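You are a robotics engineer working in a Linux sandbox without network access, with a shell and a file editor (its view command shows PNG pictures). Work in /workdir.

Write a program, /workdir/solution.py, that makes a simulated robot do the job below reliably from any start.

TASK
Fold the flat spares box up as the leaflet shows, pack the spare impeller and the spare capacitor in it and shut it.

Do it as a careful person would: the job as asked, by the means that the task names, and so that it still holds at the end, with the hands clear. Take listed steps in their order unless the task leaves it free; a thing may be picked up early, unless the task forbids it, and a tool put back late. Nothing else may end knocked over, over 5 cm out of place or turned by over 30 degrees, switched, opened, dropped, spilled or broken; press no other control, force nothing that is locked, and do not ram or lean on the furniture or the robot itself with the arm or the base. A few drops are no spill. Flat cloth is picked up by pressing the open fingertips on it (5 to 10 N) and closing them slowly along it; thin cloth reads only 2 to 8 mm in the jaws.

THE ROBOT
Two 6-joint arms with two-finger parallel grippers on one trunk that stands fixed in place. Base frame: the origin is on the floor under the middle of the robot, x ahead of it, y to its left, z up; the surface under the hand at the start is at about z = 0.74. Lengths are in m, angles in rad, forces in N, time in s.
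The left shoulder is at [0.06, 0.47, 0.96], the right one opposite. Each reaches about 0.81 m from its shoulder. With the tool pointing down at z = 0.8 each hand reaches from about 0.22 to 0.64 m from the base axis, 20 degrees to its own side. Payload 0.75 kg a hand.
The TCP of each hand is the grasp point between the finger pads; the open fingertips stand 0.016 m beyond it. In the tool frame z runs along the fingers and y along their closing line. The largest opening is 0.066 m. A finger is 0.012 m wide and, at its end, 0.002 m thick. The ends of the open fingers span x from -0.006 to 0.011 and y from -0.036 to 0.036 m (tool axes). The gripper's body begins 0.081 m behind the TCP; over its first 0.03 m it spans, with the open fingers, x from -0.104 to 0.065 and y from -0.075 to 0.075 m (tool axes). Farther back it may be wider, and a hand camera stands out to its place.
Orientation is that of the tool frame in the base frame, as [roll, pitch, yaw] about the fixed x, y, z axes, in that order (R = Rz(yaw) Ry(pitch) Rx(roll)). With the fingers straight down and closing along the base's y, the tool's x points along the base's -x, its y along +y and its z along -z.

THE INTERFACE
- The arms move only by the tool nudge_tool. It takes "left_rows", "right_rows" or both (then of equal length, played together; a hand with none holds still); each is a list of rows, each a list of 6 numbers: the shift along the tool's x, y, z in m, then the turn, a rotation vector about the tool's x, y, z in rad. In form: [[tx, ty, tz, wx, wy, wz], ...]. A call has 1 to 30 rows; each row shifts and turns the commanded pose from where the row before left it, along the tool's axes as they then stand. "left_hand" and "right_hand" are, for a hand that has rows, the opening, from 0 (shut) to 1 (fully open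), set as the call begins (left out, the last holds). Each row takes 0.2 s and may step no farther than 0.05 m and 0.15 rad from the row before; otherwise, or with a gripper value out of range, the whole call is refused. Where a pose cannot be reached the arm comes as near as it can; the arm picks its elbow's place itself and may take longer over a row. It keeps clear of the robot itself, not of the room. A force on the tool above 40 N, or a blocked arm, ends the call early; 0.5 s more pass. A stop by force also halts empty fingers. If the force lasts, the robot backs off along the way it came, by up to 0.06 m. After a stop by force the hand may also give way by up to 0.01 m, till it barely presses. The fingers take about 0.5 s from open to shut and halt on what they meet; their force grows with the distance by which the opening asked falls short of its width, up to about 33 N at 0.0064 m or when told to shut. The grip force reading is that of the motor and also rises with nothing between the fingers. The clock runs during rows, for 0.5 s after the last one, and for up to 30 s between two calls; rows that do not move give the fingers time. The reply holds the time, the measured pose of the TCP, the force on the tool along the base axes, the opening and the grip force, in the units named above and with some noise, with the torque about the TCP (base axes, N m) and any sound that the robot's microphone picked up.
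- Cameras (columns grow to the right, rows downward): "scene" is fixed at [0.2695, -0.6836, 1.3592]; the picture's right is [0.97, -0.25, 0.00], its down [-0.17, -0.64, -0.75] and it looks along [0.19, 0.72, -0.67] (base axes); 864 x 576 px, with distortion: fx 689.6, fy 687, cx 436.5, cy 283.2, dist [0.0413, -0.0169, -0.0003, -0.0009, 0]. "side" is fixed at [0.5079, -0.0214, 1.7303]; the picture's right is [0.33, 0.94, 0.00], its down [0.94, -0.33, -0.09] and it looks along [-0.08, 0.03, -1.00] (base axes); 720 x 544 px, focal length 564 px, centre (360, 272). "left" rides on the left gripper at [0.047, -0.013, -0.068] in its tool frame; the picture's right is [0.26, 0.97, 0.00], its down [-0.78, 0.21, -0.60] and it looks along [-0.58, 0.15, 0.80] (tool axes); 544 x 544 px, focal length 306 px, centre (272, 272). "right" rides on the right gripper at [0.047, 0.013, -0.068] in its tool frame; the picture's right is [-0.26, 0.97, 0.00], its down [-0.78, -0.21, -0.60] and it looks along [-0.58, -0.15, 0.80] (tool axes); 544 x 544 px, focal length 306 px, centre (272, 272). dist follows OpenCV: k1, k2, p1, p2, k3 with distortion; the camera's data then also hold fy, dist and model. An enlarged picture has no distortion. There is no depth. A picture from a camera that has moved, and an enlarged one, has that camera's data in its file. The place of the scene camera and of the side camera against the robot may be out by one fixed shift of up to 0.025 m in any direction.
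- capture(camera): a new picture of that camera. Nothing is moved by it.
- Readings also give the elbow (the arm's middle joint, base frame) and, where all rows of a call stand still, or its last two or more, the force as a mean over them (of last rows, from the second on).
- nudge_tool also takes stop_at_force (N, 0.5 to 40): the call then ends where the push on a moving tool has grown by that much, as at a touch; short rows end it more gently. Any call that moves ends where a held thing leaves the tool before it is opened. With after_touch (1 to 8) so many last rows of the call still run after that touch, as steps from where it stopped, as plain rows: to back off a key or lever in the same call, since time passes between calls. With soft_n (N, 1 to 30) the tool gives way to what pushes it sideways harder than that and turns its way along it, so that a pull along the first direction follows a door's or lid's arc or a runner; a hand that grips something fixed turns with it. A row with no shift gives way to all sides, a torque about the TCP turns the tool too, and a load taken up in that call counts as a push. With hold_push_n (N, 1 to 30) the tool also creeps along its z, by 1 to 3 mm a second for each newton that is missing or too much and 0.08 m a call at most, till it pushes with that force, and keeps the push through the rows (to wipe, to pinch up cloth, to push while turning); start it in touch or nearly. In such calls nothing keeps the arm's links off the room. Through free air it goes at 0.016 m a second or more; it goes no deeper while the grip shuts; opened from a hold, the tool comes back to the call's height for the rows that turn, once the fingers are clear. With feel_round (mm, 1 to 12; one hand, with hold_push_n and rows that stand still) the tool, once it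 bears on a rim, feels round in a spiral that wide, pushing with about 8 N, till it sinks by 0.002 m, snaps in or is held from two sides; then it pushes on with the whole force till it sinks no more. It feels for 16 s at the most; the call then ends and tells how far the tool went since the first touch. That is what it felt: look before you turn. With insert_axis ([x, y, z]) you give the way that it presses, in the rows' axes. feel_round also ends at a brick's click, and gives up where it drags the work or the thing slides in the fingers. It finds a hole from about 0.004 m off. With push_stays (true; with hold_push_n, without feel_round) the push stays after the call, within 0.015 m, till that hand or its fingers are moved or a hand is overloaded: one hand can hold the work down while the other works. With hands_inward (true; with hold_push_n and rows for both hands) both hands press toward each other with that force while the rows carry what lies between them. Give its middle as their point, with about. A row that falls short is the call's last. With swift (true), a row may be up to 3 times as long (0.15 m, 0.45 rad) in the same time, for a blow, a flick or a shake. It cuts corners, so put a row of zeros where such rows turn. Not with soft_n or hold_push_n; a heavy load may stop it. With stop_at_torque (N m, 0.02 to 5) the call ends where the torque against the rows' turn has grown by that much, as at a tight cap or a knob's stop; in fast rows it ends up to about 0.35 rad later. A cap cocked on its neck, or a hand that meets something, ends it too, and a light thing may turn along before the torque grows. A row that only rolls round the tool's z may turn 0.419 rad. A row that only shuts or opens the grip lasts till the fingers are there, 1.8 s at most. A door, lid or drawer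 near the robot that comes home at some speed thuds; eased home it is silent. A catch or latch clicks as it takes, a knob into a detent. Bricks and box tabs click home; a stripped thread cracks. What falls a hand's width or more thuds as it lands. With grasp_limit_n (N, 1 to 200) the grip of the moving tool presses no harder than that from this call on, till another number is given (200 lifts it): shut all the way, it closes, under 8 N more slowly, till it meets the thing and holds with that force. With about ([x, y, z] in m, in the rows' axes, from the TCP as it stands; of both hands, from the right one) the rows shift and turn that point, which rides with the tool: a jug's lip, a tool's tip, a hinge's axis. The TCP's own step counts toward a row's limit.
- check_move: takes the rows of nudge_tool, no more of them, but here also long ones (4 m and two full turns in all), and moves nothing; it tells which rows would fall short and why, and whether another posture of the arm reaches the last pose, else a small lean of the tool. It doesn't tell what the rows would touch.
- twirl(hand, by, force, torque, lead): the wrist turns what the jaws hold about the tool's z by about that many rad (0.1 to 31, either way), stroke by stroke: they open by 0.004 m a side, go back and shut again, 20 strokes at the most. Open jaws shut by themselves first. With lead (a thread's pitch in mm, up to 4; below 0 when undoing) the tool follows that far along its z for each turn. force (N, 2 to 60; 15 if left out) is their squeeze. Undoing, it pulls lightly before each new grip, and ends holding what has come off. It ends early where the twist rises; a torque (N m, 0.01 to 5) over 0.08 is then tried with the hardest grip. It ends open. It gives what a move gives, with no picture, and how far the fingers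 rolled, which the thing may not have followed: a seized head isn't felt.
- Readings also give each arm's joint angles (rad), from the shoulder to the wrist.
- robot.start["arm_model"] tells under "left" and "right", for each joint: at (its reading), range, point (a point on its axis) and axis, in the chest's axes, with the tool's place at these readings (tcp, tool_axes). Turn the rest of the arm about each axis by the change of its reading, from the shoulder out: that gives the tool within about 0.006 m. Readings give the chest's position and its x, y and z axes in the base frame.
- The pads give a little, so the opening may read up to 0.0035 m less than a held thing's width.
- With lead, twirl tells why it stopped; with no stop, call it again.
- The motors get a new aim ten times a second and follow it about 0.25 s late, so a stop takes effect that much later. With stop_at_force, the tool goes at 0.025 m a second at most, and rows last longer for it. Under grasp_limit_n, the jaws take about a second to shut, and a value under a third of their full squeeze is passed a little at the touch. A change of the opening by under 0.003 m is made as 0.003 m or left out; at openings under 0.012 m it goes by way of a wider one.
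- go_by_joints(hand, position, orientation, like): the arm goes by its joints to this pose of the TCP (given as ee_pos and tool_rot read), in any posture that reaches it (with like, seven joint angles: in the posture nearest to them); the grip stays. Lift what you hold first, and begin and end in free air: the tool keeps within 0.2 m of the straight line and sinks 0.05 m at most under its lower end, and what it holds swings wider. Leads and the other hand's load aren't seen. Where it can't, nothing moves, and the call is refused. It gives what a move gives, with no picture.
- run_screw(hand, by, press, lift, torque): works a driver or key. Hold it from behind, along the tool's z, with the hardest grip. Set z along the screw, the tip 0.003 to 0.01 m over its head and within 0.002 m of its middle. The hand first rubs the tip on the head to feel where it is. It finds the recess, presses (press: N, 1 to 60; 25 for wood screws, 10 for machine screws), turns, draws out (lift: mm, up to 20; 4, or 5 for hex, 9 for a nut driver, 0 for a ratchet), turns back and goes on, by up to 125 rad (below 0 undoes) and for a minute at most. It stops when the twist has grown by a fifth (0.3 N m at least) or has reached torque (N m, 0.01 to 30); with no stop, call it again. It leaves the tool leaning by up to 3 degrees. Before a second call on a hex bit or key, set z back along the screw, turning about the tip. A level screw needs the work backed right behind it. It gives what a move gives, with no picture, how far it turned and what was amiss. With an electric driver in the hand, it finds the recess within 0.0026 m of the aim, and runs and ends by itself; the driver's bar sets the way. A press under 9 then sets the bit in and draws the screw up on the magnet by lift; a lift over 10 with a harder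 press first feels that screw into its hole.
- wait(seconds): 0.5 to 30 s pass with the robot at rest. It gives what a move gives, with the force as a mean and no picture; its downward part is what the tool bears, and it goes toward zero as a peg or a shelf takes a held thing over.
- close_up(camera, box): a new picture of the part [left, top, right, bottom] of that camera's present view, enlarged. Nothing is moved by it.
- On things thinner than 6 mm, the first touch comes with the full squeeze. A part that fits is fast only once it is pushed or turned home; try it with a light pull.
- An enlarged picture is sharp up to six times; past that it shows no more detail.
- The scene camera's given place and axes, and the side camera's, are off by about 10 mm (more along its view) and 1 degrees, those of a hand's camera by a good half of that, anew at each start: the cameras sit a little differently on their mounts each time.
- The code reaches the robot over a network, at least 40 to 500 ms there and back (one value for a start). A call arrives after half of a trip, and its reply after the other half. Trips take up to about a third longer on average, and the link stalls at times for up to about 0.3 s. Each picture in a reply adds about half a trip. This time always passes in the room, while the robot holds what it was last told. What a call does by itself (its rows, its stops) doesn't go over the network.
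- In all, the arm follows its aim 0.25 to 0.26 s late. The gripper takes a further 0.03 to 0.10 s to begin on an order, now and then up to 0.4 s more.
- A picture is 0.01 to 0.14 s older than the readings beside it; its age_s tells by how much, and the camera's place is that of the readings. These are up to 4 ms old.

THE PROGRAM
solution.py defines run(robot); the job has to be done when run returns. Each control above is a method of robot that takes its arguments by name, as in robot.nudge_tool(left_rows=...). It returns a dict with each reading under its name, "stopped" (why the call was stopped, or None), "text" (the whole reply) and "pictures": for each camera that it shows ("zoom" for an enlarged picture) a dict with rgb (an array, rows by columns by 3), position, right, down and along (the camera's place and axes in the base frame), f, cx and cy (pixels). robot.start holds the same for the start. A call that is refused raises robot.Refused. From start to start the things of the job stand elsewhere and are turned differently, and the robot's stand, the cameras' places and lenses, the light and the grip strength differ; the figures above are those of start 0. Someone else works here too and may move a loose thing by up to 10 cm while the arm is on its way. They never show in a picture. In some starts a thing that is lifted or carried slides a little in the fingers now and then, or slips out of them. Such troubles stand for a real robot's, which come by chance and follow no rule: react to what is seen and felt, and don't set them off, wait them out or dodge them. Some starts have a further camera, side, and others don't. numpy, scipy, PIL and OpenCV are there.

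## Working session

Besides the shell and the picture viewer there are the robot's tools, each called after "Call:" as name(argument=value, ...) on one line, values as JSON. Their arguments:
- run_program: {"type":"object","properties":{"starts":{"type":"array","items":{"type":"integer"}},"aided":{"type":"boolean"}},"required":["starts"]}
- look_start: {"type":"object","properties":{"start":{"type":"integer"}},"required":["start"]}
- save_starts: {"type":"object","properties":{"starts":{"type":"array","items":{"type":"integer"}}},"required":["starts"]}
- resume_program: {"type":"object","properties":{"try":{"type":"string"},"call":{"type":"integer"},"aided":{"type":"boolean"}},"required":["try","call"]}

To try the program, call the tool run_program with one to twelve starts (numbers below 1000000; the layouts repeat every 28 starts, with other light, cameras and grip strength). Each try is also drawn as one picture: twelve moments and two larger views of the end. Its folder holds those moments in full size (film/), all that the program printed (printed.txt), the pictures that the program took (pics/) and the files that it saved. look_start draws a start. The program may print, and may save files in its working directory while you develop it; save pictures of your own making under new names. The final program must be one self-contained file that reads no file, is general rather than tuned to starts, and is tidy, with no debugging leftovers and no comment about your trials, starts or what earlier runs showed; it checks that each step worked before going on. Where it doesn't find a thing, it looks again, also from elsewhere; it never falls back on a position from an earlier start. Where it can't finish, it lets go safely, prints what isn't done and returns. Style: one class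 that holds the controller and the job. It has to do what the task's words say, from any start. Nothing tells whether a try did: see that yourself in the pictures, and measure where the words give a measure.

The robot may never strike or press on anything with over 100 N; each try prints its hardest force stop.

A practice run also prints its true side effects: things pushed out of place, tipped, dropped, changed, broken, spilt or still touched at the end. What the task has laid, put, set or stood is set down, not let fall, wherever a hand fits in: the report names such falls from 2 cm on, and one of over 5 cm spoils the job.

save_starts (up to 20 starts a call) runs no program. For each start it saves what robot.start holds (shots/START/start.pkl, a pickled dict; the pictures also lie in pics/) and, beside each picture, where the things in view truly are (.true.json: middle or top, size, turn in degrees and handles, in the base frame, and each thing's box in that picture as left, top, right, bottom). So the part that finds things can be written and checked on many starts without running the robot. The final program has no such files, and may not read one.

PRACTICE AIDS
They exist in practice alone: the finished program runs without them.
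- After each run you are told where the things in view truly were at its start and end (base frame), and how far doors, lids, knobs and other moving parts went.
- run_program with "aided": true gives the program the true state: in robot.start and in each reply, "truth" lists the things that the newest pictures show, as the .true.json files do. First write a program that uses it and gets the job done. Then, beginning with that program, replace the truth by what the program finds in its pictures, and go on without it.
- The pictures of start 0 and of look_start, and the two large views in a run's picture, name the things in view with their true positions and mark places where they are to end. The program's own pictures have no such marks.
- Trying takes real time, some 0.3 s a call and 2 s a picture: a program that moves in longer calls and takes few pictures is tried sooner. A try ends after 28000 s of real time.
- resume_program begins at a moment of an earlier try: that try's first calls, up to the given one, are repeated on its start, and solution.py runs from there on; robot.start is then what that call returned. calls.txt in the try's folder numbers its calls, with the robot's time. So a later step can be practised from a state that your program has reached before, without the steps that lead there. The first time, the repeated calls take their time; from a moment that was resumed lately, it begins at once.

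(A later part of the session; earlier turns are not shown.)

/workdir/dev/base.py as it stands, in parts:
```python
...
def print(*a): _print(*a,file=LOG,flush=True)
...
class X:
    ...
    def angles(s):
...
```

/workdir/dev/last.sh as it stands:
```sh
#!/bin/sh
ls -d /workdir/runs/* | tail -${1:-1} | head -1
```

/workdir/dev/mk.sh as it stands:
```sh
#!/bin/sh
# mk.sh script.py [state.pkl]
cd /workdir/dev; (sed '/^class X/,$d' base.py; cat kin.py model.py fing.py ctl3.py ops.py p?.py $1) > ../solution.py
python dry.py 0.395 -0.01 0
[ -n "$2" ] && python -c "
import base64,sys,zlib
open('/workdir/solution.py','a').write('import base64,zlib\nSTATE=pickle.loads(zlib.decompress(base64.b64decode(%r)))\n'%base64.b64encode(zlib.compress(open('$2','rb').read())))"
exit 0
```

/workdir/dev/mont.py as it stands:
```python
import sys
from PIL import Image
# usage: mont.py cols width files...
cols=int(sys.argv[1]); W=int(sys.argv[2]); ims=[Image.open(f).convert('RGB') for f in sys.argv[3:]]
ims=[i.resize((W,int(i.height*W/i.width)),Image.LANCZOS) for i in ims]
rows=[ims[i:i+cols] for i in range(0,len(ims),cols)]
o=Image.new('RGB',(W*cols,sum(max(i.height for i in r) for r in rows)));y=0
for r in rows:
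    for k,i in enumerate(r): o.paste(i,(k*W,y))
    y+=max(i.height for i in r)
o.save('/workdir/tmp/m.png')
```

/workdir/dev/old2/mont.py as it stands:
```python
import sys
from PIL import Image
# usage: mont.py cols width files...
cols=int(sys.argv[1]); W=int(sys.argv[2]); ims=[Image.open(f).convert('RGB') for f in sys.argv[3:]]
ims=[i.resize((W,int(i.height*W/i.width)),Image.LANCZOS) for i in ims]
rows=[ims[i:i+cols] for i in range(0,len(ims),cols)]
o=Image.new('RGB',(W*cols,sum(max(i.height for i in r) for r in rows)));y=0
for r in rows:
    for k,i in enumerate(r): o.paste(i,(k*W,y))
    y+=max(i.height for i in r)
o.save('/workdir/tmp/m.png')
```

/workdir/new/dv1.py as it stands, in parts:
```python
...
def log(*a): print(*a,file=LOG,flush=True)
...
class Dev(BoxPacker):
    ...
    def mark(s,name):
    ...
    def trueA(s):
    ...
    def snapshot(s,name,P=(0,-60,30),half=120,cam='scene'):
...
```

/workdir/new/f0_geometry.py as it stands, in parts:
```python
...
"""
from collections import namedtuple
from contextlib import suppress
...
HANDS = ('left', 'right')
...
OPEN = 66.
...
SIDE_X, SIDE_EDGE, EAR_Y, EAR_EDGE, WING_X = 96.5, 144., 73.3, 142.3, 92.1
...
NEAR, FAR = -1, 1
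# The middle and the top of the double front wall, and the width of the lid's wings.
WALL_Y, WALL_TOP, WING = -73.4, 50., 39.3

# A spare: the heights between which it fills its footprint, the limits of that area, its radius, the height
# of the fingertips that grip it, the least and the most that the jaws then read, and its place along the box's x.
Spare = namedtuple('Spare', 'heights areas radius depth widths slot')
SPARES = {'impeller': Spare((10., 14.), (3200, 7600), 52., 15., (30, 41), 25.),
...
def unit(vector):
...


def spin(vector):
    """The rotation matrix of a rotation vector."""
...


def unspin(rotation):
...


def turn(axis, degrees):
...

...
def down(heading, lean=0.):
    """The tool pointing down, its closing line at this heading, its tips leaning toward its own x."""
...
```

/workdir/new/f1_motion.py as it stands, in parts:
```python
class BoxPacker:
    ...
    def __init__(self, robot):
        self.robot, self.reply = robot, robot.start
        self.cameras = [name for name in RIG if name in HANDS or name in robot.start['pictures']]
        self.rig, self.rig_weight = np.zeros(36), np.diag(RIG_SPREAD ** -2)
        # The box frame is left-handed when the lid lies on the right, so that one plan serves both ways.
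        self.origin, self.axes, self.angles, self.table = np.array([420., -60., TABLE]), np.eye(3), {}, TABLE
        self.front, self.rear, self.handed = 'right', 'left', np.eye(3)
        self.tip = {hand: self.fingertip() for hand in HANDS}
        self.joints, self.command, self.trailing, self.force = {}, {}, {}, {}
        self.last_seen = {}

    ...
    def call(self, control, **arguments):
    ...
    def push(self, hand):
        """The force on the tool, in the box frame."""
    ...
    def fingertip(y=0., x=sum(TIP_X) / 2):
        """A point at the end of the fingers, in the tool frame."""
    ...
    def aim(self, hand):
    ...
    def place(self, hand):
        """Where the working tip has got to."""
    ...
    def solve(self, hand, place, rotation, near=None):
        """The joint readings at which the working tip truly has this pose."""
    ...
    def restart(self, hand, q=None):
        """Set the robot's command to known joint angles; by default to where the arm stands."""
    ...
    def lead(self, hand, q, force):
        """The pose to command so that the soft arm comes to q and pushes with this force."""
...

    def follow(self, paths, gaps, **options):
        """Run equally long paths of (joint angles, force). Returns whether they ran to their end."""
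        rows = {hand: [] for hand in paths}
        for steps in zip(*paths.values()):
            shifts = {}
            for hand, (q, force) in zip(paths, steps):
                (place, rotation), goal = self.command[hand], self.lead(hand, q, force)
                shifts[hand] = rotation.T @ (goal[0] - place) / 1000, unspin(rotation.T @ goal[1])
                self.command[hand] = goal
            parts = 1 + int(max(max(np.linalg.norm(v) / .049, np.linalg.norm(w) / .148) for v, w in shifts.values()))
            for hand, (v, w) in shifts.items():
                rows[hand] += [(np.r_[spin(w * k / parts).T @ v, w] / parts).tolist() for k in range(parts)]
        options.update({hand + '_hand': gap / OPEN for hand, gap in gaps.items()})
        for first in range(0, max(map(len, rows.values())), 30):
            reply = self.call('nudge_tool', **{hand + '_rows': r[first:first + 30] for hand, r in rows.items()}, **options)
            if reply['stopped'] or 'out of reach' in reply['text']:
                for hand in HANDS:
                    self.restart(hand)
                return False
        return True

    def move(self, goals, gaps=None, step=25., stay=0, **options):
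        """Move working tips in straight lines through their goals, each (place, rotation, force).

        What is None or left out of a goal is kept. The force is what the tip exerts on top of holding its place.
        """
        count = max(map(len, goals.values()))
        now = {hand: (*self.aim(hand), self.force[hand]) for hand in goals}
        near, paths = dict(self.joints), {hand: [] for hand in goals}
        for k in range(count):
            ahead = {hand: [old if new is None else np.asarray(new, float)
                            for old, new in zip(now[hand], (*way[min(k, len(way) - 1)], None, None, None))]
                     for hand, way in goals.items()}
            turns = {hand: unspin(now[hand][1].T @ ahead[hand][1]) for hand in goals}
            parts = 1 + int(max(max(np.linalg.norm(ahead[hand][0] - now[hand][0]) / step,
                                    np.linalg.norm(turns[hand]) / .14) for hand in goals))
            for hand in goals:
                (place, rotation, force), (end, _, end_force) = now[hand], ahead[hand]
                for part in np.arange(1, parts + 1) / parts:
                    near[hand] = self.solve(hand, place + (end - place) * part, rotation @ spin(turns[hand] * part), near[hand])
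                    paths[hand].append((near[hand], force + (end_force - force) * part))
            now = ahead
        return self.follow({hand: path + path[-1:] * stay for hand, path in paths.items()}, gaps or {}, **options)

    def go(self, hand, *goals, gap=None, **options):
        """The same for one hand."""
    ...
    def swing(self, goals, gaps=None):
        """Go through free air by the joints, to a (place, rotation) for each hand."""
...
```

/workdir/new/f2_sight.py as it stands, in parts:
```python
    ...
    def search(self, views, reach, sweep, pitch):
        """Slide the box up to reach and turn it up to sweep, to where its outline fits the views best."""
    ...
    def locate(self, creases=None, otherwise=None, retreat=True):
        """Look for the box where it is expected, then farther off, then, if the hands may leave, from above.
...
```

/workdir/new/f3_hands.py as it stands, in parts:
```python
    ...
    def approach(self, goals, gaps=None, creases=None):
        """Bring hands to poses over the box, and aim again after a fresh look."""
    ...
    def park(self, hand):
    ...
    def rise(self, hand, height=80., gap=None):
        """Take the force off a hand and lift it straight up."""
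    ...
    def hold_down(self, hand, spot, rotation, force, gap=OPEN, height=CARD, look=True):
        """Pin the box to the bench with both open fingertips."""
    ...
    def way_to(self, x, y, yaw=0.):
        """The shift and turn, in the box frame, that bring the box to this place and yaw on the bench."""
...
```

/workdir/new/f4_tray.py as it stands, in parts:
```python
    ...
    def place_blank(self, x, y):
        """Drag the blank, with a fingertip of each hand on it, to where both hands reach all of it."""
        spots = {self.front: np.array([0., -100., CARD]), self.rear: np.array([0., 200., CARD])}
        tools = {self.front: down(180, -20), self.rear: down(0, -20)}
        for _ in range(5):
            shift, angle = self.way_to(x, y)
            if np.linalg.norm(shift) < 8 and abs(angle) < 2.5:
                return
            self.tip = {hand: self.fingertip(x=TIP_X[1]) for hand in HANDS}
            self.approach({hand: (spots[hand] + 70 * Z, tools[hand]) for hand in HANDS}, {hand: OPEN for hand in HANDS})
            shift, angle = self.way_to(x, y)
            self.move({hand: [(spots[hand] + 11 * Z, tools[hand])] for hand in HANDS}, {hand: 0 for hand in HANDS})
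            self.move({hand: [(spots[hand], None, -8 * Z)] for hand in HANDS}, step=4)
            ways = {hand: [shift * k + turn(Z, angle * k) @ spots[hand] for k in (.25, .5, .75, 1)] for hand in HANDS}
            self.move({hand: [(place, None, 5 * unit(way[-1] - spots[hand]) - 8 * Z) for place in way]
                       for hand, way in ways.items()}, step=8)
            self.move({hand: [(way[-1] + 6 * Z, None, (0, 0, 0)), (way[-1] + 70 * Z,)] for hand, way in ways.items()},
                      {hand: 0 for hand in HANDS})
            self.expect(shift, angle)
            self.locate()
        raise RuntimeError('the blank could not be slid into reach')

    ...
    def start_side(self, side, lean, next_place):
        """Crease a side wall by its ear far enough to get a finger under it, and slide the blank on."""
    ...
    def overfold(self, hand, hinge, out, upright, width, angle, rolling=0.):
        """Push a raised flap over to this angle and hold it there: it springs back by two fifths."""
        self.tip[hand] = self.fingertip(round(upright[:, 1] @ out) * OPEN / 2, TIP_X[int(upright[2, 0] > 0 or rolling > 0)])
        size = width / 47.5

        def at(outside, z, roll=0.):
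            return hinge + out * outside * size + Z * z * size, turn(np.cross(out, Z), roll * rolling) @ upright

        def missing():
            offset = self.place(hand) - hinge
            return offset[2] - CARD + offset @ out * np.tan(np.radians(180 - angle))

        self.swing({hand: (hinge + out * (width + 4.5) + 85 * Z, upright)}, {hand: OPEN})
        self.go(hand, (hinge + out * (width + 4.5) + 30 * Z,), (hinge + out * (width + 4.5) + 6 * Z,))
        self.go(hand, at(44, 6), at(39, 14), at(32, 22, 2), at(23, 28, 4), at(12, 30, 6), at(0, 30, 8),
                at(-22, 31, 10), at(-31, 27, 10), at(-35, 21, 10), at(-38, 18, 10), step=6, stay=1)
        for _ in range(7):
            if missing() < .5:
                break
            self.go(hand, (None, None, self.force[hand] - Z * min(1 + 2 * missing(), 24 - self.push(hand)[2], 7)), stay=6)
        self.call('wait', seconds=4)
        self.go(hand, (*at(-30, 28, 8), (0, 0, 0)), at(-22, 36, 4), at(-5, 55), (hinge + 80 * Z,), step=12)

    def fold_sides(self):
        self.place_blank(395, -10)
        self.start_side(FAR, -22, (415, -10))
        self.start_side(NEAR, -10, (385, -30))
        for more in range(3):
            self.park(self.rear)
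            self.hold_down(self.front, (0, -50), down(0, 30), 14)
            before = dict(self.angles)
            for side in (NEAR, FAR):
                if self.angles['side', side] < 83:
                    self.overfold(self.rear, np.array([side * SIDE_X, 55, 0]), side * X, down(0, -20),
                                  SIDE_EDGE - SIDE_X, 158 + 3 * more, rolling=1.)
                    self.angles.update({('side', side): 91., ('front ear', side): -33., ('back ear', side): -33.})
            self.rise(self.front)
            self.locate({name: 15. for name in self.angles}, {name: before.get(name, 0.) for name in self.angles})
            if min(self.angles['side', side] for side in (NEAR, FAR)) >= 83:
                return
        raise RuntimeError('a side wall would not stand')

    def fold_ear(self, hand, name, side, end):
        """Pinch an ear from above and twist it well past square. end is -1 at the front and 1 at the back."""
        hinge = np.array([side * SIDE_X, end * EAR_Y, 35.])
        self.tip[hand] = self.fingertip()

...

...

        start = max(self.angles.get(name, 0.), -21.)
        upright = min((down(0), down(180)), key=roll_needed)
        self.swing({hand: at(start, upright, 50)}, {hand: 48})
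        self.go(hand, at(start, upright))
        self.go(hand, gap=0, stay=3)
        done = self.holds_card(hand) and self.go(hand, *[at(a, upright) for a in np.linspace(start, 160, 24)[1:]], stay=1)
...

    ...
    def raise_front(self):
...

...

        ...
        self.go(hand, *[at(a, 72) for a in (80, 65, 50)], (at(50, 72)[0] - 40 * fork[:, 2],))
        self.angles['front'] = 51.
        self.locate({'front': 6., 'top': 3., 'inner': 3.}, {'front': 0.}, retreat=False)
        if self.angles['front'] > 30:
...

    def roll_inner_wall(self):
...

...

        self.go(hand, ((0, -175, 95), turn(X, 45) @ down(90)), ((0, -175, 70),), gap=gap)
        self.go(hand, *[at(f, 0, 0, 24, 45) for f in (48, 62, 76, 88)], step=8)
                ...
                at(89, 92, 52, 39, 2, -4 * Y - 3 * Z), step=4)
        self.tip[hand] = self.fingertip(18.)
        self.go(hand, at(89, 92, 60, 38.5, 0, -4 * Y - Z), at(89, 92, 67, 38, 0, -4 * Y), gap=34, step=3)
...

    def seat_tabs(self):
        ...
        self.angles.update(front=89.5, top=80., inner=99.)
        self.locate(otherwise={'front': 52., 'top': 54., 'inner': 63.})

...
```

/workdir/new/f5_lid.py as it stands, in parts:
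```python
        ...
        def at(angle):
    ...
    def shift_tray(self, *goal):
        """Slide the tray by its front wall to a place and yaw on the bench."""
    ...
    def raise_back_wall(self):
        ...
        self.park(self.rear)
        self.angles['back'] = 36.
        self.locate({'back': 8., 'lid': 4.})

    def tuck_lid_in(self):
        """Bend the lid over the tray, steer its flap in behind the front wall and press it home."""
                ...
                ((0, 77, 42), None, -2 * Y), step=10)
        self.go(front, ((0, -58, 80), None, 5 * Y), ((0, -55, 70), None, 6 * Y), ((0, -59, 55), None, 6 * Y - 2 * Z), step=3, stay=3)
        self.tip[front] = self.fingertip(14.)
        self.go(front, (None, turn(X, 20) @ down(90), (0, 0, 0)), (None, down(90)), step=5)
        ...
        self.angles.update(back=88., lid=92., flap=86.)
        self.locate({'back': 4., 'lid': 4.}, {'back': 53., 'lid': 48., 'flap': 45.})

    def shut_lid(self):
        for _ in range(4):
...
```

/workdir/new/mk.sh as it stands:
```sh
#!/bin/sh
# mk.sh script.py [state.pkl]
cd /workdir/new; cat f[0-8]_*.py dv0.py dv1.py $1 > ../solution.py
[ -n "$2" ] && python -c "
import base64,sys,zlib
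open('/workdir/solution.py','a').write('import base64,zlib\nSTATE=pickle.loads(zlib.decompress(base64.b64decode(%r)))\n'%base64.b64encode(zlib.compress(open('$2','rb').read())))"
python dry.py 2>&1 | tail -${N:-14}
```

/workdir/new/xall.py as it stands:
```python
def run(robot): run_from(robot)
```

```bash
cd /workdir; cat > dev/summ.py <<'E'
import sys,re,collections
for d in sys.argv[1:]:
    L=open(d+'/log.txt').read().split('\n'); c=collections.Counter()
    for l in L:
        for k,p in dict(drag='place_blank:14 l',edge='start_side:12',over='overfold:12',ear='fold_ear:17',raisef='  see raise_front',roll='roll_inner_:8',squeeze='seat_tabs:6',flap='start_lid_f:13',pick='pick:5',tuck='tuck_lid_in:4',slide='shift_tray:8').items():
            if l.startswith(p) and 'FAIL' not in l: c[k]+=1
    print('==',d,open(d+'/printed.txt').read().strip().split('\n')[-1][:150]); print('  ',' '.join(f'{k}={v}' for k,v in c.items()))
    for i,l in enumerate(L):
        if l.startswith(('STOP','GIVE','   TEXT')) and 'changed by as much' not in l:
            nxt=next((m for m in L[i+1:] if not m.startswith(('STOP','   TEXT'))),'')
            print('  ',re.sub(r'; the commanded.*|stopped in ','',l.strip())[:130],'>>',nxt[:45])
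E
python dev/summ.py runs/072_start*; for n in 0 6 9; do echo == $n; grep "^overfold:\(13\|14\|21\)\|^seat_tabs\|^press_tabs\|^hold_down:5" runs/072_start$n/log.txt | cut -c1-130 | head -32; done
```

```text
== runs/072_start0 The box is folded, packed and shut.
   pick=4 drag=4 edge=2 over=4 ear=4 raisef=1 squeeze=1 flap=3 slide=2 tuck=1
   TEXT ['heard: click, click'] >> seat_tabs:14 r 3,-77,17 e0,-1,4 F-4,-4,22 g8.
   STOP row 6 (right hand): the held thing left the tool >> tuck_lid_in:14 r 0,-38,72 e0,0,0 F0,-1,4 g26.
== runs/072_start4 The box is folded, packed and shut.
   pick=4 drag=4 edge=2 over=6 ear=4 raisef=1 squeeze=1 flap=3 slide=2 tuck=1
   TEXT ['left hand out of reach, approached as far as the arm can: row 5 (row 5: joint 2 at its end (1 is at the shoulder); short by >> overfold:13 l 145,59,6 e-2,4,-7 F-11,10,3 g66
   TEXT ['heard: click, click'] >> press_tabs_:5 r -2,-73,51 e-2,0,1 F1,1,13 g66
== runs/072_start6 The box is folded, packed and shut.
   pick=3 drag=3 edge=2 over=4 ear=4 raisef=1 squeeze=3 flap=3 slide=2 tuck=1
   TEXT ['heard: click, click'] >> press_tabs_:5 l 2,-73,51 e2,1,1 F4,5,14 g66.0
   STOP row 1 (left hand): the held thing left the tool >> tuck_lid_in:15 l 2,-41,72 e0,0,-1 F-1,0,4 g26
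== runs/072_start9 The box is folded, packed and shut.
   pick=4 drag=2 edge=2 over=4 ear=4 raisef=1 squeeze=1 flap=3 slide=2 tuck=1
   STOP row 3 (left hand): the held thing left the tool >> carry:3 l 98,101,5 e-1,1,-3 F-1,0,2 g0.0/21 |
   TEXT ['heard: click, click'] >> press_tabs_:5 r -3,-72,51 e-3,1,1 F-6,-7,11 g
== 0
hold_down:5 r 2,-51,3 e2,-1,1 F-5,-7,10 g65.7/0 |  @398,-27,741 1 0 rel 4,0
overfold:13 l -151,56,5 e-2,1,-1 F0,-1,3 g66.1/0 | 
overfold:14 l -70,52,22 e-11,-3,4 F-16,14,10 g66.1/0 | rear-=-9 ear-=-9 side-=140 @401,-28,741 0 0 rel 7,-1
overfold:21 l -99,58,77 e-2,3,-3 F3,-4,-5 g66.1/0 | rear-=-32 ear-=-32 side-=92 @402,-27,741 0 0 rel 8,0
overfold:13 l 146,57,3 e-2,2,-3 F-3,3,3 g66.1/0 | 
overfold:14 l 71,60,26 e13,5,8 F10,-3,9 g66.1/0 | rear+=-7 side+=139 ear+=-7 @398,-25,741 2 0 rel 4,2
overfold:21 l 95,55,79 e-1,0,-1 F0,0,-6 g66.1/0 | rear+=-37 side+=94 ear+=-37
hold_down:5 l -2,172,3 e-2,2,0 F0,1,15 g65.7/0 |  @398,-26,742 2 0 rel 4,-1
hold_down:5 l 1,30,4 e1,0,1 F-9,8,12 g66.1/0 | back=0 front=9 @401,-23,741 3 0 rel 6,2
seat_tabs:6 r 2,-71,18 e2,2,5 F8,10,-2 g8.4/34 | top=71 inner=109 @402,-21,742 3 0 rel 4,1
seat_tabs:10 r 2,-73,23 e2,1,5 F-3,-2,-3 g8.4/33 |  @404,-20,747 3 0 rel 5,-1
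seat_tabs:13 r 2,-76,19 e0,0,0 F3,5,1 g8.4/33 |  @390,-4,742 0 0 rel 5,-4
seat_tabs:14 r 3,-77,17 e0,-1,4 F-4,-4,22 g8.7/18 | top=80 inner=100 @390,-4,741 0 0 rel 5,-4
seat_tabs:15 r 3,-76,17 e0,-1,4 F4,5,2 g8.4/33 |  @390,-4,742 0 0 rel 5,-4
seat_tabs:16 r 4,-76,74 e1,-1,0 F-1,0,-6 g24.3/0 | 
press_tabs_:4 r 0,-75,58 e0,-1,-1 F1,1,3 g66.1/0 | 
press_tabs_:5 r -1,-75,51 e-1,-1,1 F0,-1,10 g65.7/0 |  @390,-4,741 0 0 rel 3,-1
press_tabs_:6 r -1,-75,50 e-1,-1,0 F-4,-5,17 g65.7/0 | top=85 inner=94
press_tabs_:7 r -1,-74,50 e-1,-1,0 F-3,-4,25 g65.7/0 | front=90 top=89 inner=90
hold_down:5 r 0,-77,49 e0,-3,-1 F-1,-1,12 g65.7/0 |  @390,-4,741 0 0 rel 4,-1
hold_down:5 l 1,90,4 e1,0,1 F-7,11,12 g0.0/26 |  @400,-105,742 0 1 rel 4,-1
overfold:13 l -138,227,7 e-2,-1,1 F-1,2,8 g65.7/0 | 
overfold:14 l -65,225,16 e-4,-3,1 F-9,4,6 g66.1/1 | wing-=159
overfold:21 l -94,229,79 e-1,1,-1 F0,0,-6 g65.7/0 | wing-=97
overfold:13 l 134,229,6 e-2,1,0 F0,2,5 g65.7/0 | 
overfold:14 l 69,232,19 e8,4,5 F6,0,6 g66.1/1 | wing+=149 @411,-91,753 2 8 rel 7,3
overfold:21 l 91,229,80 e-1,1,0 F-1,-1,-6 g65.7/0 | wing+=100
hold_down:5 r -1,-77,50 e-1,-3,0 F-5,-3,11 g65.7/0 | 
hold_down:5 r -1,-75,50 e-1,-1,0 F-4,-4,14 g66.1/0 | 
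== 6
hold_down:5 l 4,-52,3 e4,-2,0 F-7,-6,12 g66.0/0 |  @396,32,741 180 0 rel 1,-4
overfold:13 r -149,55,5 e-1,0,-1 F2,-2,3 g66.0/0 | 
overfold:14 r -69,51,22 e-11,-4,4 F-16,12,8 g66.0/0 | ear-=-6 side-=138 rear-=-6 @401,33,741 -179 0 rel 6,-5
overfold:21 r -99,58,77 e-3,3,-3 F3,-3,-5 g66.0/0 | ear-=-26 side-=90 rear-=-26
overfold:13 r 146,58,2 e-3,3,-4 F-12,10,5 g66.0/0 | 
overfold:14 r 72,60,25 e14,5,7 F12,-5,7 g66.0/0 | ear+=-9 side+=140 rear+=-9 @399,30,741 179 0 rel 4,-2
overfold:21 r 95,55,79 e-1,0,-1 F-1,0,-6 g66.0/0 | ear+=-38 side+=94 rear+=-38
hold_down:5 r -1,173,3 e-1,3,0 F-6,5,12 g66.0/0 |  @398,30,742 179 0 rel 2,-4
hold_down:5 r 1,31,3 e1,1,0 F-5,7,12 g66.0/1 | front=9 back=0 @403,27,741 177 0 rel 5,1
seat_tabs:6 l 5,-68,20 e5,1,7 F7,6,3 g16.8/34 | top=82 inner=82 @404,26,741 177 0 rel 2,-3
seat_tabs:6 l 5,-69,20 e5,0,7 F9,6,0 g13.8/33 | top=74 inner=96 @404,25,742 177 0 rel 2,-2
seat_tabs:6 l 5,-69,20 e5,1,7 F9,9,-1 g8.1/33 | top=70 inner=110 @404,23,742 177 0 rel 2,0
seat_tabs:10 l 3,-74,25 e3,-1,5 F-3,-2,-4 g8.1/32 |  @407,24,747 177 0 rel 1,-5
seat_tabs:13 l 8,-76,26 e3,-2,3 F-7,-6,2 g8.1/33 |  @391,6,747 -180 1 rel 6,-6
seat_tabs:14 l 8,-76,19 e3,-2,2 F-6,-7,21 g8.4/20 | front=90 top=73 inner=107 @391,7,741 -180 0 rel 6,-7
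seat_tabs:15 l 8,-76,19 e3,-2,2 F3,4,1 g8.7/16 | top=76 inner=104 @391,6,741 -180 0 rel 6,-6
seat_tabs:16 l 9,-75,79 e4,-1,1 F0,-1,-5 g23.7/0 |  @392,6,742 -180 0 rel 7,-6
press_tabs_:4 l 2,-73,59 e2,0,0 F2,2,3 g65.7/0 | 
press_tabs_:5 l 2,-73,51 e2,1,1 F4,5,14 g66.0/0 | top=84 inner=96 @392,6,741 -180 0 rel 2,-4
press_tabs_:6 l 2,-73,50 e2,1,0 F7,8,21 g65.7/0 | top=89 inner=90
press_tabs_:7 l 2,-73,50 e2,0,0 F8,8,30 g65.7/0 |  @392,6,742 -180 0 rel 2,-4
hold_down:5 l 3,-78,48 e3,-4,-2 F1,-1,10 g65.7/0 | 
hold_down:5 r -1,90,3 e-1,1,0 F-6,10,12 g0.0/26 |  @395,106,743 -179 1 rel 0,-4
overfold:13 r -138,229,8 e-2,1,2 F-1,0,3 g66.0/0 | 
overfold:14 r -64,226,16 e-3,-2,1 F-10,5,6 g66.0/0 | wing-=159 @400,97,753 -179 9 rel 2,-1
overfold:21 r -94,228,79 e-2,0,-1 F3,-1,-4 g66.0/0 | wing-=96
overfold:13 r 134,230,6 e-2,2,0 F-3,2,5 g66.0/0 | 
overfold:14 r 66,232,17 e5,4,2 F7,0,5 g66.0/0 | wing+=154 @404,91,753 179 9 rel 4,2
overfold:21 r 91,228,80 e-1,0,0 F-1,0,-6 g66.0/0 | wing+=101
hold_down:5 l 1,-77,49 e1,-3,-1 F-5,-4,11 g66.0/0 | 
hold_down:5 l -1,-76,49 e-1,-3,-1 F-5,-3,12 g66.0/0 | 
== 9
hold_down:5 r 2,-51,3 e2,-1,0 F-7,-7,11 g66.1/0 |  @391,-26,741 1 0 rel -3,2
overfold:13 l -149,55,8 e-1,0,2 F2,-3,4 g66.1/0 | 
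overfold:14 l -70,51,21 e-12,-4,3 F-17,14,11 g66.1/0 | ear-=-10 side-=140 rear-=-10 @394,-26,741 0 0 rel 0,2
overfold:21 l -98,57,77 e-1,2,-3 F3,-3,-5 g66.1/0 | ear-=-28 side-=91 rear-=-28 @395,-25,741 0 0 rel 1,3
overfold:13 l 148,58,4 e-1,3,-2 F3,-3,3 g66.1/0 | 
overfold:14 l 74,59,26 e16,4,8 F9,0,9 g66.1/0 | ear+=-6 side+=138 rear+=-6 @393,-24,741 1 0 rel -1,4
overfold:21 l 97,55,78 e1,0,-2 F-2,1,-6 g66.1/0 | ear+=-39 side+=94 rear+=-39 @393,-24,741 2 0 rel -1,4
hold_down:5 l 0,172,4 e0,2,1 F-2,3,17 g66.1/0 |  @392,-25,742 1 0 rel -3,2
hold_down:5 l 4,32,5 e4,2,2 F-6,4,9 g65.9/0 | front=9 @395,-20,742 3 0 rel 0,7
seat_tabs:6 r 3,-68,17 e3,2,4 F9,11,-2 g8.1/33 | inner=111 top=69 @397,-14,742 2 0 rel -1,8
seat_tabs:10 r 1,-73,17 e1,0,1 F-11,-10,3 g8.1/33 |  @398,-14,742 2 0 rel -3,3
seat_tabs:13 r 2,-74,17 e-1,0,-1 F-10,-8,7 g8.3/33 |  @383,1,741 1 0 rel -2,1
seat_tabs:14 r 4,-73,16 e1,2,5 F-7,-8,23 g8.5/21 | inner=107 top=73 @384,3,741 1 0 rel -1,3
seat_tabs:15 r 2,-75,3 e-1,-1,-9 F2,3,12 g8.6/15 | inner=103 top=77 @384,0,741 1 0 rel -1,0
seat_tabs:16 r 5,-76,69 e2,-2,-3 F-2,-1,-6 g23.8/0 | inner=102 @385,4,742 1 0 rel 0,4
press_tabs_:4 r -2,-72,60 e-2,1,1 F4,2,4 g65.5/0 | 
press_tabs_:5 r -3,-72,51 e-3,1,1 F-6,-7,11 g65.9/1 | inner=98 top=81 @385,5,741 1 0 rel -3,3
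press_tabs_:6 r -3,-72,50 e-3,1,0 F1,4,19 g65.9/1 | inner=92 top=87
press_tabs_:7 r -3,-72,50 e-3,1,0 F-2,-1,27 g65.9/1 | inner=89 top=90 @385,5,742 1 0 rel -3,3
hold_down:5 r -1,-76,49 e-1,-2,-1 F1,-1,14 g65.7/0 |  @385,5,741 1 0 rel -3,3
hold_down:5 l 2,89,5 e2,-1,2 F-9,7,12 g0.0/26 |  @397,-98,743 0 1 rel -2,2
overfold:13 l -136,228,9 e0,0,3 F2,-3,3 g66.1/0 | 
overfold:14 l -64,225,17 e-4,-3,2 F-10,5,6 g66.1/0 | wing-=159
overfold:21 l -93,229,81 e-1,1,1 F1,0,-6 g66.1/0 | wing-=98
overfold:13 l 137,228,7 e1,0,1 F-2,2,8 g66.1/0 | 
overfold:14 l 69,233,20 e8,5,5 F6,1,6 g66.1/0 | wing+=150 @408,-83,753 2 9 rel 2,9
overfold:21 l 92,229,82 e0,1,2 F-2,1,-5 g66.1/0 | wing+=100
hold_down:5 r -1,-74,50 e-1,-1,0 F-3,-1,12 g66.1/0 | 
hold_down:5 r -3,-75,50 e-3,-2,0 F-4,-4,11 g66.1/0 | 
```

```bash
cd /workdir/new; grep MARK ../runs/072_start9/log.txt | tr '\n' ' '; grep -n "heard\|stopped" ../runs/072_start6/calls.txt | head -5; python - <<'E'
s=open('f1_motion.py').read()
a=s.index("    def follow("); b=s.index("    def move(")
s=s[:a]+'''    def rows_along(self, paths):
        """The rows that take the hands along their paths, and for each row the step that it belongs to."""
        rows, owners = {hand: [] for hand in paths}, []
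        for index, steps in enumerate(zip(*paths.values())):
            shifts = {}
            for hand, (q, force) in zip(paths, steps):
                (place, rotation), goal = self.command[hand], self.lead(hand, q, force)
                shifts[hand] = rotation.T @ (goal[0] - place) / 1000, unspin(rotation.T @ goal[1])
                self.command[hand] = goal
            parts = 1 + int(max(max(np.linalg.norm(v) / .049, np.linalg.norm(w) / .148) for v, w in shifts.values()))
            owners += [index] * parts
            for hand, (v, w) in shifts.items():
                rows[hand] += [(np.r_[spin(w * k / parts).T @ v, w] / parts).tolist() for k in range(parts)]
        return rows, owners

    def follow(self, paths, gaps, **options):
        """Run equally long paths of (joint angles, force). Returns whether they ran to their end.

        Card that slides out from between open fingers stops the robot as a lost load would; the paths then go on.
        """
        rows, owners = self.rows_along(paths)
        self.asked.update(gaps)
        openings = {hand + '_hand': gap / OPEN for hand, gap in gaps.items()}
        for first in range(0, len(owners), 30):
            reply = self.call('nudge_tool', **{hand + '_rows': r[first:first + 30] for hand, r in rows.items()}, **openings, **options)
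            if reply['stopped'] or 'out of reach' in reply['text']:
                for hand in HANDS:
                    self.restart(hand)
                lost = re.search(r'row (\\d+) \\((\\w+) hand\\): the held thing left', reply['stopped'] or '')
                if not lost or self.asked[lost[2]] == 0:
                    return False
                done = owners[min(first + int(lost[1]), len(owners) - 1)]
                return self.follow({hand: path[done:] for hand, path in paths.items()}, gaps, **options)
        return True

'''+s[b:]
s=s.replace("        self.last_seen = {}","        self.asked, self.last_seen = {hand: OPEN for hand in HANDS}, {}")
open('f1_motion.py','w').write(s)
s=open('f0_geometry.py').read().replace('from collections','import re\nfrom collections'); open('f0_geometry.py','w').write(s)

s=open('f4_tray.py').read()
a=s.index("    def fold_sides("); b=s.index("    def fold_ear(")
s=s[:a]+'''    def fold_side(self, side):
        """Fold a side wall, whose crease has been started, right over onto the bottom, so that it stays upright."""
        wall, ears = ('side', side), (('front ear', side), ('back ear', side))
        for more in range(4):
            self.overfold(self.rear, np.array([side * SIDE_X, 55, 0]), side * X, down(0, -20),
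                          SIDE_EDGE - SIDE_X, 158 + 2 * more, rolling=1.)
            self.angles.update({wall: 91., **dict.fromkeys(ears, -28.)})
            self.locate({wall: 6., **dict.fromkeys(ears, 10.)}, {wall: 20., **dict.fromkeys(ears, 0.)}, retreat=False)
            if self.angles[wall] > 83:
                return
        raise RuntimeError('a side wall would not stand')

    def fold_sides(self):
        self.place_blank(395, -10)
        self.start_side(FAR, -22, (415, -10))
        self.start_side(NEAR, -10, (372, -18))
        self.park(self.rear)
        self.hold_down(self.front, (0, -50), down(0, 30), 20)
        self.locate(retreat=False)
        for side in (NEAR, FAR):
            self.fold_side(side)
        self.rise(self.front)
        self.locate({name: 6. for name in self.angles})

'''+s[b:]
s=s.replace('''        for _ in range(5):
            shift, angle = self.way_to(x, y)
            if np.linalg.norm(shift) < 8 and abs(angle) < 2.5:''','''        for tries in range(9):
            shift, angle = self.way_to(x, y)
            if np.linalg.norm(shift) < 8 + tries and abs(angle) < 2.5 + tries / 3:''')
s=s.replace("[(spots[hand], None, -8 * Z)]","[(spots[hand], None, -10 * Z)]").replace("5 * unit(way[-1] - spots[hand]) - 8 * Z","7 * unit(way[-1] - spots[hand]) - 14 * Z")
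s=s.replace('''        self.swing({hand: (hinge + out * (width + 4.5) + 85 * Z, upright)}, {hand: OPEN})
        self.go(hand, (hinge + out * (width + 4.5) + 30 * Z,), (hinge + out * (width + 4.5) + 6 * Z,))
''','''        outside = hinge + out * (width + 6)
        self.swing({hand: (outside + 85 * Z, upright)}, {hand: OPEN})
        self.go(hand, (outside + 30 * Z,), (outside + 6 * Z,))
''')
open('f4_tray.py','w').write(s)
E
N=70 ./mk.sh xall.py | head -22
cat > x7.py <<'E'
def run(robot):
    s=Dev(robot,STATE); s.shift_tray(395,-80)
    p0=Dev.press; n=[0]
    def press(s,h,f):
        p0(s,h,f); n[0]+=1
        if n[0]==2: s.snapshot('p0',(0,-60,45),50); s.snapshot('p1',cam=h); s.snapshot('p2',(0,-60,45),50,'side' if 'side' in s.cameras else 'scene'); s.mark('pressed')
    Dev.press=press
    s.tuck_lid_in(); s.mark('tucked'); h=s.front; s.tip[h]=s.fingertip()
    s.approach({h:((0,-50,90),down(180))},{h:OPEN})
    s.go(h,((0,-50,64),))
    for z in (58,55,52,50,48): s.go(h,((0,-50,z),None,-3*Z),step=2,stay=2); log(s.trueA().get('lid'),s.trueA().get('back'))
    s.rise(h,60); s.snapshot('p3',(0,0,40),100); log(s.trueA().get('lid'),s.trueA().get('back'))
E
./mk.sh x7.py ../runs/072_start9/state_pack_spares.pkl | tail -3
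```

```text
MARK find_blank 48 MARK make_room 95 MARK fold_sides 196 MARK fold_front_ears 231 MARK fold_front_wall 284 MARK fold_back_ears 316 MARK fold_wings_and_flap 434 MARK raise_back_wall 454 MARK pack_spares 532 MARK shut_lid 574 DONE make_room 157 cpu 0
DONE fold_sides 252 cpu 1
   !! fold_ear:17 r.limit=4
   !! fold_ear:18 r.limit=4
   !! fold_ear:19 r.limit=4
DONE fold_front_ears 294 cpu 0
DONE fold_front_wall 379 cpu 1
   !! fold_ear:17 l.limit=5
   !! fold_ear:18 l.limit=5
   !! fold_ear:19 l.limit=5
   !! fold_ear:20 l.reach=13
DONE fold_back_ears 435 cpu 1
DONE fold_wings_and_flap 569 cpu 2
   !! push_back_w:8 l.cam-flap=-0
DONE raise_back_wall 599 cpu 0
   !! carry:3 r.cam-('wing', -1)=-1
  lies True 
  lies True 
DONE pack_spares 704 cpu 1
   !! push_back_w:9 l.cam-flap=8
   !! tuck_lid_in:10 l.brk-flap=-1 l.brk-lid=-1 l.motor-flap=-0 l.motor-lid=5
   !! tuck_lid_in:19 l.motor-flap=-1 l.motor-lid=-1 l.brk-lid=-1 l.brk-flap=1
-0.3 33.2
-0.3 33.2
time 83
```

Call:
resume_program(try="072_start9", call=532, aided=true)

```text
start 9: the program ran to its end; ended at 1081 s after 61 calls; force stops 0; side effects: none; picture: runs/073_start9/film.png
truly, at the start (base frame, m): flat spares box middle [0.43, 0.058, 0.741], turned -11.0 degrees; spare impeller middle [0.461, -0.271, 0.752], turned 53.0 degrees; flat spares box inside top [0.431, 0.059, 0.743], turned -11.0 degrees; spare capacitor middle [0.647, 0.339, 0.752], turned 23.0 degrees; flat spares box inner wall middle [0.4, -0.093, 0.741], turned to 0.0 degrees (shut 90.0, open 0.0); flat spares box wall top middle [0.405, -0.067, 0.741], turned to -0.0 degrees (shut 90.0, open 0.0); flat spares box left front ear middle [0.293, -0.019, 0.741], turned to -0.0 degrees (shut 90.0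, open 0.0); flat spares box front wall middle [0.411, -0.041, 0.741], turned to -0.0 degrees (shut 90.0, open 0.0); flat spares box right front ear middle [0.528, -0.066, 0.741], turned to -0.0 degrees (shut 90.0, open 0.0); flat spares box left side middle [0.313, 0.081, 0.741], turned to 0.0 degrees (shut 90.0, open 0.0); flat spares box right side middle [0.548, 0.034, 0.741], turned to 0.0 degrees (shut 90.0, open 0.0); flat spares box left back ear middle [0.333, 0.179, 0.741], turned to 0.0 degrees (shut 90.0, open 0.0); flat spares box back wall middle [0.45, 0.156, 0.741], turned to -0.0 degrees (shut 90.0, open 0.0)
truly, at the end (base frame, m): flat spares box middle [0.392, -0.083, 0.741], turned 0.0 degrees; spare impeller middle [0.414, -0.088, 0.755], turned -126.0 degrees; flat spares box inside top [0.392, -0.081, 0.743], turned 0.0 degrees; spare capacitor middle [0.333, -0.085, 0.755], turned 180.0 degrees; flat spares box wall top middle [0.392, -0.156, 0.789], turned to 87.8 degrees (shut 90.0, open 0.0); flat spares box lid middle [0.392, -0.076, 0.785], turned to 94.9 degrees (shut 90.0, open 0.0); flat spares box inner wall middle [0.392, -0.152, 0.766], turned to 91.4 degrees (shut 90.0, open 0.0); flat spares box lid flap middle [0.392, -0.148, 0.763], turned to 84.7 degrees (shut 90.0, open 0.0); flat spares box front wall middle [0.392, -0.16, 0.765], turned to 89.4 degrees (shut 90.0, open 0.0); flat spares box left front ear middle [0.324, -0.156, 0.765], turned to 89.6 degrees (shut 90.0, open 0.0); flat spares box right front ear middle [0.459, -0.156, 0.765], turned to 89.6 degrees (shut 90.0, open 0.0); flat spares box right lid wing middle [0.481, -0.078, 0.768], turned to 100.1 degrees (shut 90.0, open 0.0); flat spares box left lid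 wing middle [0.302, -0.078, 0.767], turned to 97.2 degrees (shut 90.0, open 0.0); flat spares box left side middle [0.295, -0.082, 0.765], turned to 89.7 degrees (shut 90.0, open 0.0); flat spares box right side middle [0.489, -0.083, 0.765], turned to 89.7 degrees (shut 90.0, open 0.0); flat spares box back wall middle [0.392, -0.005, 0.765], turned to 87.5 degrees (shut 90.0, open 0.0)
truly, parts that move: flat spares box inner wall turns from 90 (shut) to 0 (open) degrees: 0 at the start, 0 to 111.2 on the way, 91.4 at the end; flat spares box wall top turns from 90 (shut) to 0 (open) degrees: -0 at the start, -0 to 98.8 on the way, 87.8 at the end; flat spares box left front ear turns from 90 (shut) to 0 (open) degrees: -0 at the start, -52 to 159.2 on the way, 89.6 at the end; flat spares box front wall turns from 90 (shut) to 0 (open) degrees: -0 at the start, -0.1 to 90.8 on the way, 89.4 at the end; flat spares box right front ear turns from 90 (shut) to 0 (open) degrees: -0 at the start, -69.9 to 159.1 on the way, 89.6 at the end; flat spares box left side turns from 90 (shut) to 0 (open) degrees: 0 at the start, -1 to 152.6 on the way, 89.7 at the end; flat spares box right side turns from 90 (shut) to 0 (open) degrees: 0 at the start, -1.4 to 158.1 on the way, 89.7 at the end; flat spares box left back ear turns from 90 (shut) to 0 (open) degrees: 0 at the start, -51.9 to 159.6 on the way, 89.5 at the end
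```

```bash
cd /workdir; d=$(dev/last.sh); cut -c1-150 $d/log.txt | tail -32; python dev/mont.py 4 450 $d/p[0-3].png
```

```text
tuck_lid_in:4 l 0,26,91 e0,-1,6 F-7,10,5 g65.9/0 | back=90 lid=52 @393,-77,741 0 0 rel -1,4
tuck_lid_in:5 r -2,-100,69 e-2,2,-1 F7,4,-6 g66.1/0 | 
tuck_lid_in:6 l 0,21,80 e0,0,4 F-8,9,6 g65.9/0 | lid=63
tuck_lid_in:8 r -3,-78,121 e-3,2,3 F-7,-5,2 g25.9/0 | 
tuck_lid_in:9 r -1,-70,91 e-1,1,2 F-7,-8,3 g26.3/1 | lid=66 flap=70
tuck_lid_in:10 l 1,79,42 e1,2,0 F-8,12,4 g65.9/0 | flap=77 @394,-78,741 0 0 rel 0,3
tuck_lid_in:12 r -2,-57,59 e-2,2,4 F3,-1,6 g26.5/3 | lid=76 flap=127 @392,-80,741 0 0 rel -2,1
tuck_lid_in:14 r 0,-37,78 e0,1,6 F-8,-12,5 g29.2/12 | flap=104 @393,-82,741 0 0 rel -1,-1
STOP stopped in row 6 (right hand): the held thing left the tool; the commanded pose is now the measured one
tuck_lid_in:15 r -2,-45,49 e-2,2,-1 F3,5,18 g25.6/0 | lid=90 flap=88 @392,-83,741 0 0 rel -2,-2
tuck_lid_in:15 r -2,-45,49 e-2,2,-1 F3,5,18 g25.6/0 | 
MARK pressed 572
tuck_lid_in:18 r -1,-47,64 e-1,0,-1 F-2,-1,-6 g25.6/0 | back=87
tuck_lid_in:19 l 0,260,131 e0,0,1 F8,-5,-4 g65.9/0 | 
tuck_lid_in:20 r -1,-161,169 e-1,-1,-1 F9,7,-2 g25.6/0 | 
  see tuck_lid_in:22 580 ok 22/22 29/29 198/199 169/171 moved 0,-5 err 3,-3 0.9 ear-=97(90) top=83(88) back=87(87) lid=91(92) |  @392,-83,741 0 0 rel 
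  see tuck_lid_in:22 580 ok 21/24 29/29 133/211 201/247 moved 1,-5 err 3,-3 0.9 ear-=97(90) top=84(88) back=74(87) lid=28(92) flap=45(88) | 
MARK tucked 580
  see approach:4 585 ok 22/22 134/143 196/202 120/154 moved 1,0 err 4,-3 0.9 ear-=97(90) top=83(88) |  @392,-83,741 0 0 rel -4,3
run:9 r -1,-50,64 e-1,0,0 F1,0,2 g65.5/0 | 
run:10 r -2,-51,54 e-2,-1,-4 F2,2,4 g65.5/0 | 
91.9 87.3
run:10 r -3,-52,51 e-3,-2,-4 F-1,-2,4 g65.5/0 | lid=92
92.3 87.3
run:10 r -3,-52,48 e-3,-2,-4 F0,-1,4 g65.5/0 | flap=86
93.6 87.4
run:10 r -3,-52,46 e-3,-2,-4 F-1,-1,4 g65.5/0 | lid=94
94.3 87.5
run:10 r -2,-52,44 e-2,-2,-4 F-1,0,6 g65.5/0 |  @392,-82,741 0 0 rel -4,4
95.1 87.5
rise:3 r -1,-50,106 e-1,0,-2 F-1,-1,-6 g65.5/0 |  @392,-83,741 0 0 rel -4,3
94.9 87.5
```

View /workdir/tmp/m.png

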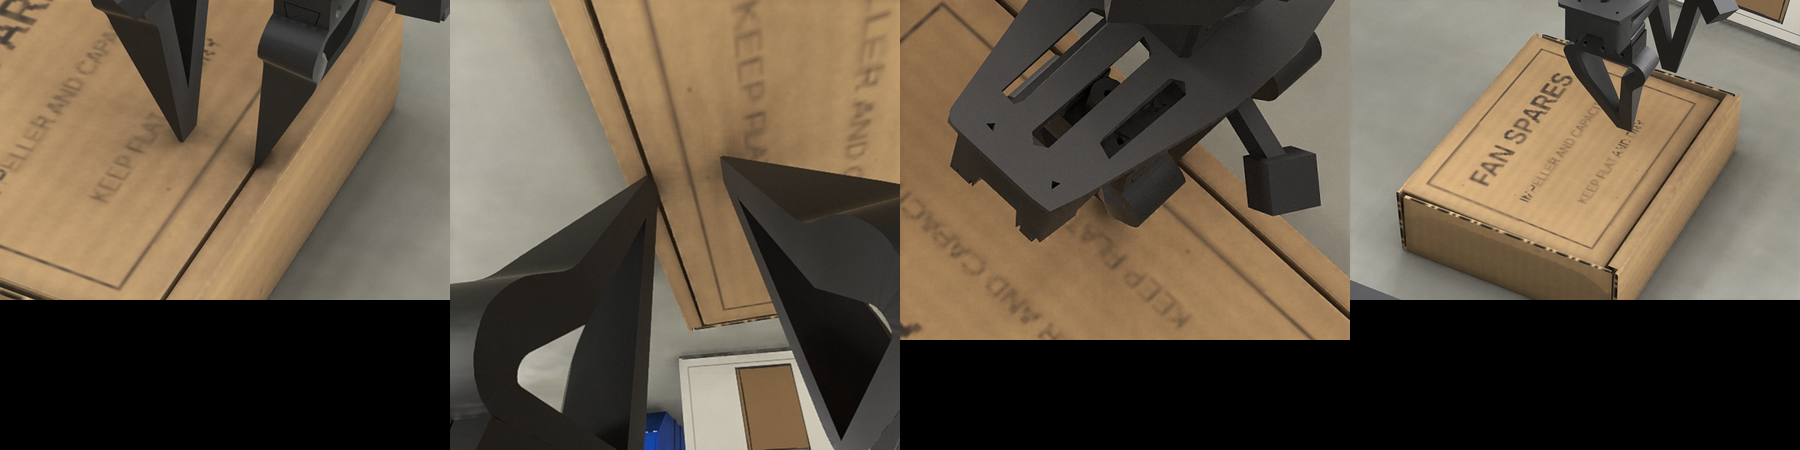

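```bash
cd /workdir/new; python - <<'E'
s=open('f5_lid.py').read()
s=s.replace('''        self.go(front, ((0, -58, 80), None, 5 * Y), ((0, -55, 70), None, 6 * Y), ((0, -59, 55), None, 6 * Y - 2 * Z), step=3, stay=3)
''','''        self.go(front, ((0, -61, 82), None, 4 * Y), step=3)
        miss = (self.aim(front)[0] - self.place(front)) * (Y + Z)
        self.go(front, (miss + (0, -58, 70), None, 5 * Y), (miss + (0, -61, 55), None, 5 * Y - 2 * Z), step=3, stay=3)
''')
a=s.index("    def shut_lid(")
s=s[:a]+'''    def press_lid_flush(self):
        hand, spot = self.front, np.array([0, -48., WALL_TOP])
        self.tip[hand] = self.fingertip()
        self.approach({hand: (spot + 45 * Z, down(180))}, {hand: OPEN})
        self.go(hand, (spot + 16 * Z,), (spot + 4 * Z,), step=6)
        for _ in range(8):
            proud = self.place(hand)[2] - WALL_TOP + 1.5
            if proud < .6 or self.push(hand)[2] > 22:
                break
            self.go(hand, (self.aim(hand)[0] - Z * min(proud, 3),), step=1.5)
        self.call('wait', seconds=10)
        self.rise(hand, 60)
        self.park(hand)
        self.call('wait', seconds=8)
        self.locate({'back': 4., 'lid': 4.}, LID_SPRUNG)

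    def is_shut(self, within):
        return self.angles['back'] > 82 and self.angles['back'] + self.angles['lid'] > 180 - within

    def shut_lid(self):
        for _ in range(4):
            if not self.is_shut(12):
                self.shift_tray(395, -80)
                self.tuck_lid_in()
            if self.is_shut(12):
                self.press_lid_flush()
                if self.is_shut(3):
                    return
        raise RuntimeError('the lid would not stay shut')
'''
s=s.replace("{'back': 53., 'lid': 48., 'flap': 45.})","LID_SPRUNG)").replace("self.angles['back'] = 36.","self.angles.update(back=36., lid=0.)")
open('f5_lid.py','w').write(s)
s=open('f0_geometry.py').read()
s=s.replace('''WALL_Y, WALL_TOP, WING = -73.4, 50., 39.3
''','''WALL_Y, WALL_TOP, WING = -73.4, 50., 39.3
# The crease angles to which the front wall and the lid spring back when they have not caught.
FRONT_SPRUNG = {'front': 52., 'top': 54., 'inner': 63.}
LID_SPRUNG = {'back': 53., 'lid': 48., 'flap': 50.}
''')
open('f0_geometry.py','w').write(s)
s=open('f4_tray.py').read()
s=s.replace("otherwise={'front': 52., 'top': 54., 'inner': 63.}","otherwise=FRONT_SPRUNG")
a=s.index("        self.go(hand, ((0, -175, 95)"); b=s.index("        self.tip[hand] = self.fingertip(18.)")
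s=s[:a]+'''        if self.angles['top'] < 25:
            self.go(hand, ((0, -175, 95), turn(X, 45) @ down(90)), ((0, -175, 70),), gap=gap)
            self.go(hand, *[at(f, 0, 0, 24, 45) for f in (48, 62, 76, 88)], step=8)
            self.go(hand, at(90, 12, 4, 24, 42, 7 * Y), at(90, 30, 4, 25, 40, 7 * Y - 3 * Z), at(90, 50, 4, 26, 36, 4 * Y - 5 * Z),
                    at(89, 70, 4, 30, 32, Y - 6 * Z), at(89, 90, 4, 34, 26, -6 * Z), step=4)
        else:
            self.swing({hand: ((0, -80, 110), turn(X, 26) @ down(90))}, {hand: gap})
            self.go(hand, ((0, -80, 62),), ((0, -62, 58),), at(89, 90, 0, 34, 26, 2 * Y - 3 * Z), step=6)
        self.go(hand, at(89, 92, 20, 36, 18, -2 * Y - 6 * Z), at(89, 92, 40, 37, 8, -4 * Y - 4 * Z),
                at(89, 92, 52, 39, 2, -4 * Y - 3 * Z), step=4)
'''+s[b:]
s=s.replace("        self.angles['front'] = 51.\n","        self.angles.update(front=51., top=0., inner=0.)\n")
s=s.replace('''        upright = min((down(0), down(180)), key=roll_needed)
''','''        upright = min((down(0), down(180)), key=roll_needed)
        while start < -10 and abs(self.solve(hand, *at(start, upright))[5]) > 2.93:
            start += 2
''')
open('f4_tray.py','w').write(s)
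E
N=70 ./mk.sh xall.py | tail -16
```

```text
   !! fold_ear:22 l.reach=13
DONE fold_back_ears 435 cpu 1
DONE fold_wings_and_flap 569 cpu 2
   !! push_back_w:8 l.cam-flap=-0
DONE raise_back_wall 599 cpu 0
   !! carry:3 r.cam-('wing', -1)=-1
  lies True 
  lies True 
DONE pack_spares 703 cpu 1
   !! push_back_w:9 l.cam-flap=8
   !! tuck_lid_in:10 l.brk-flap=-1 l.brk-lid=-1 l.motor-flap=-0 l.motor-lid=5
   !! tuck_lid_in:21 l.motor-flap=-1 l.motor-lid=-1 l.brk-lid=-1 l.brk-flap=1
DONE shut_lid 802 cpu 1
The box is folded, packed and shut.
 
time 809
```

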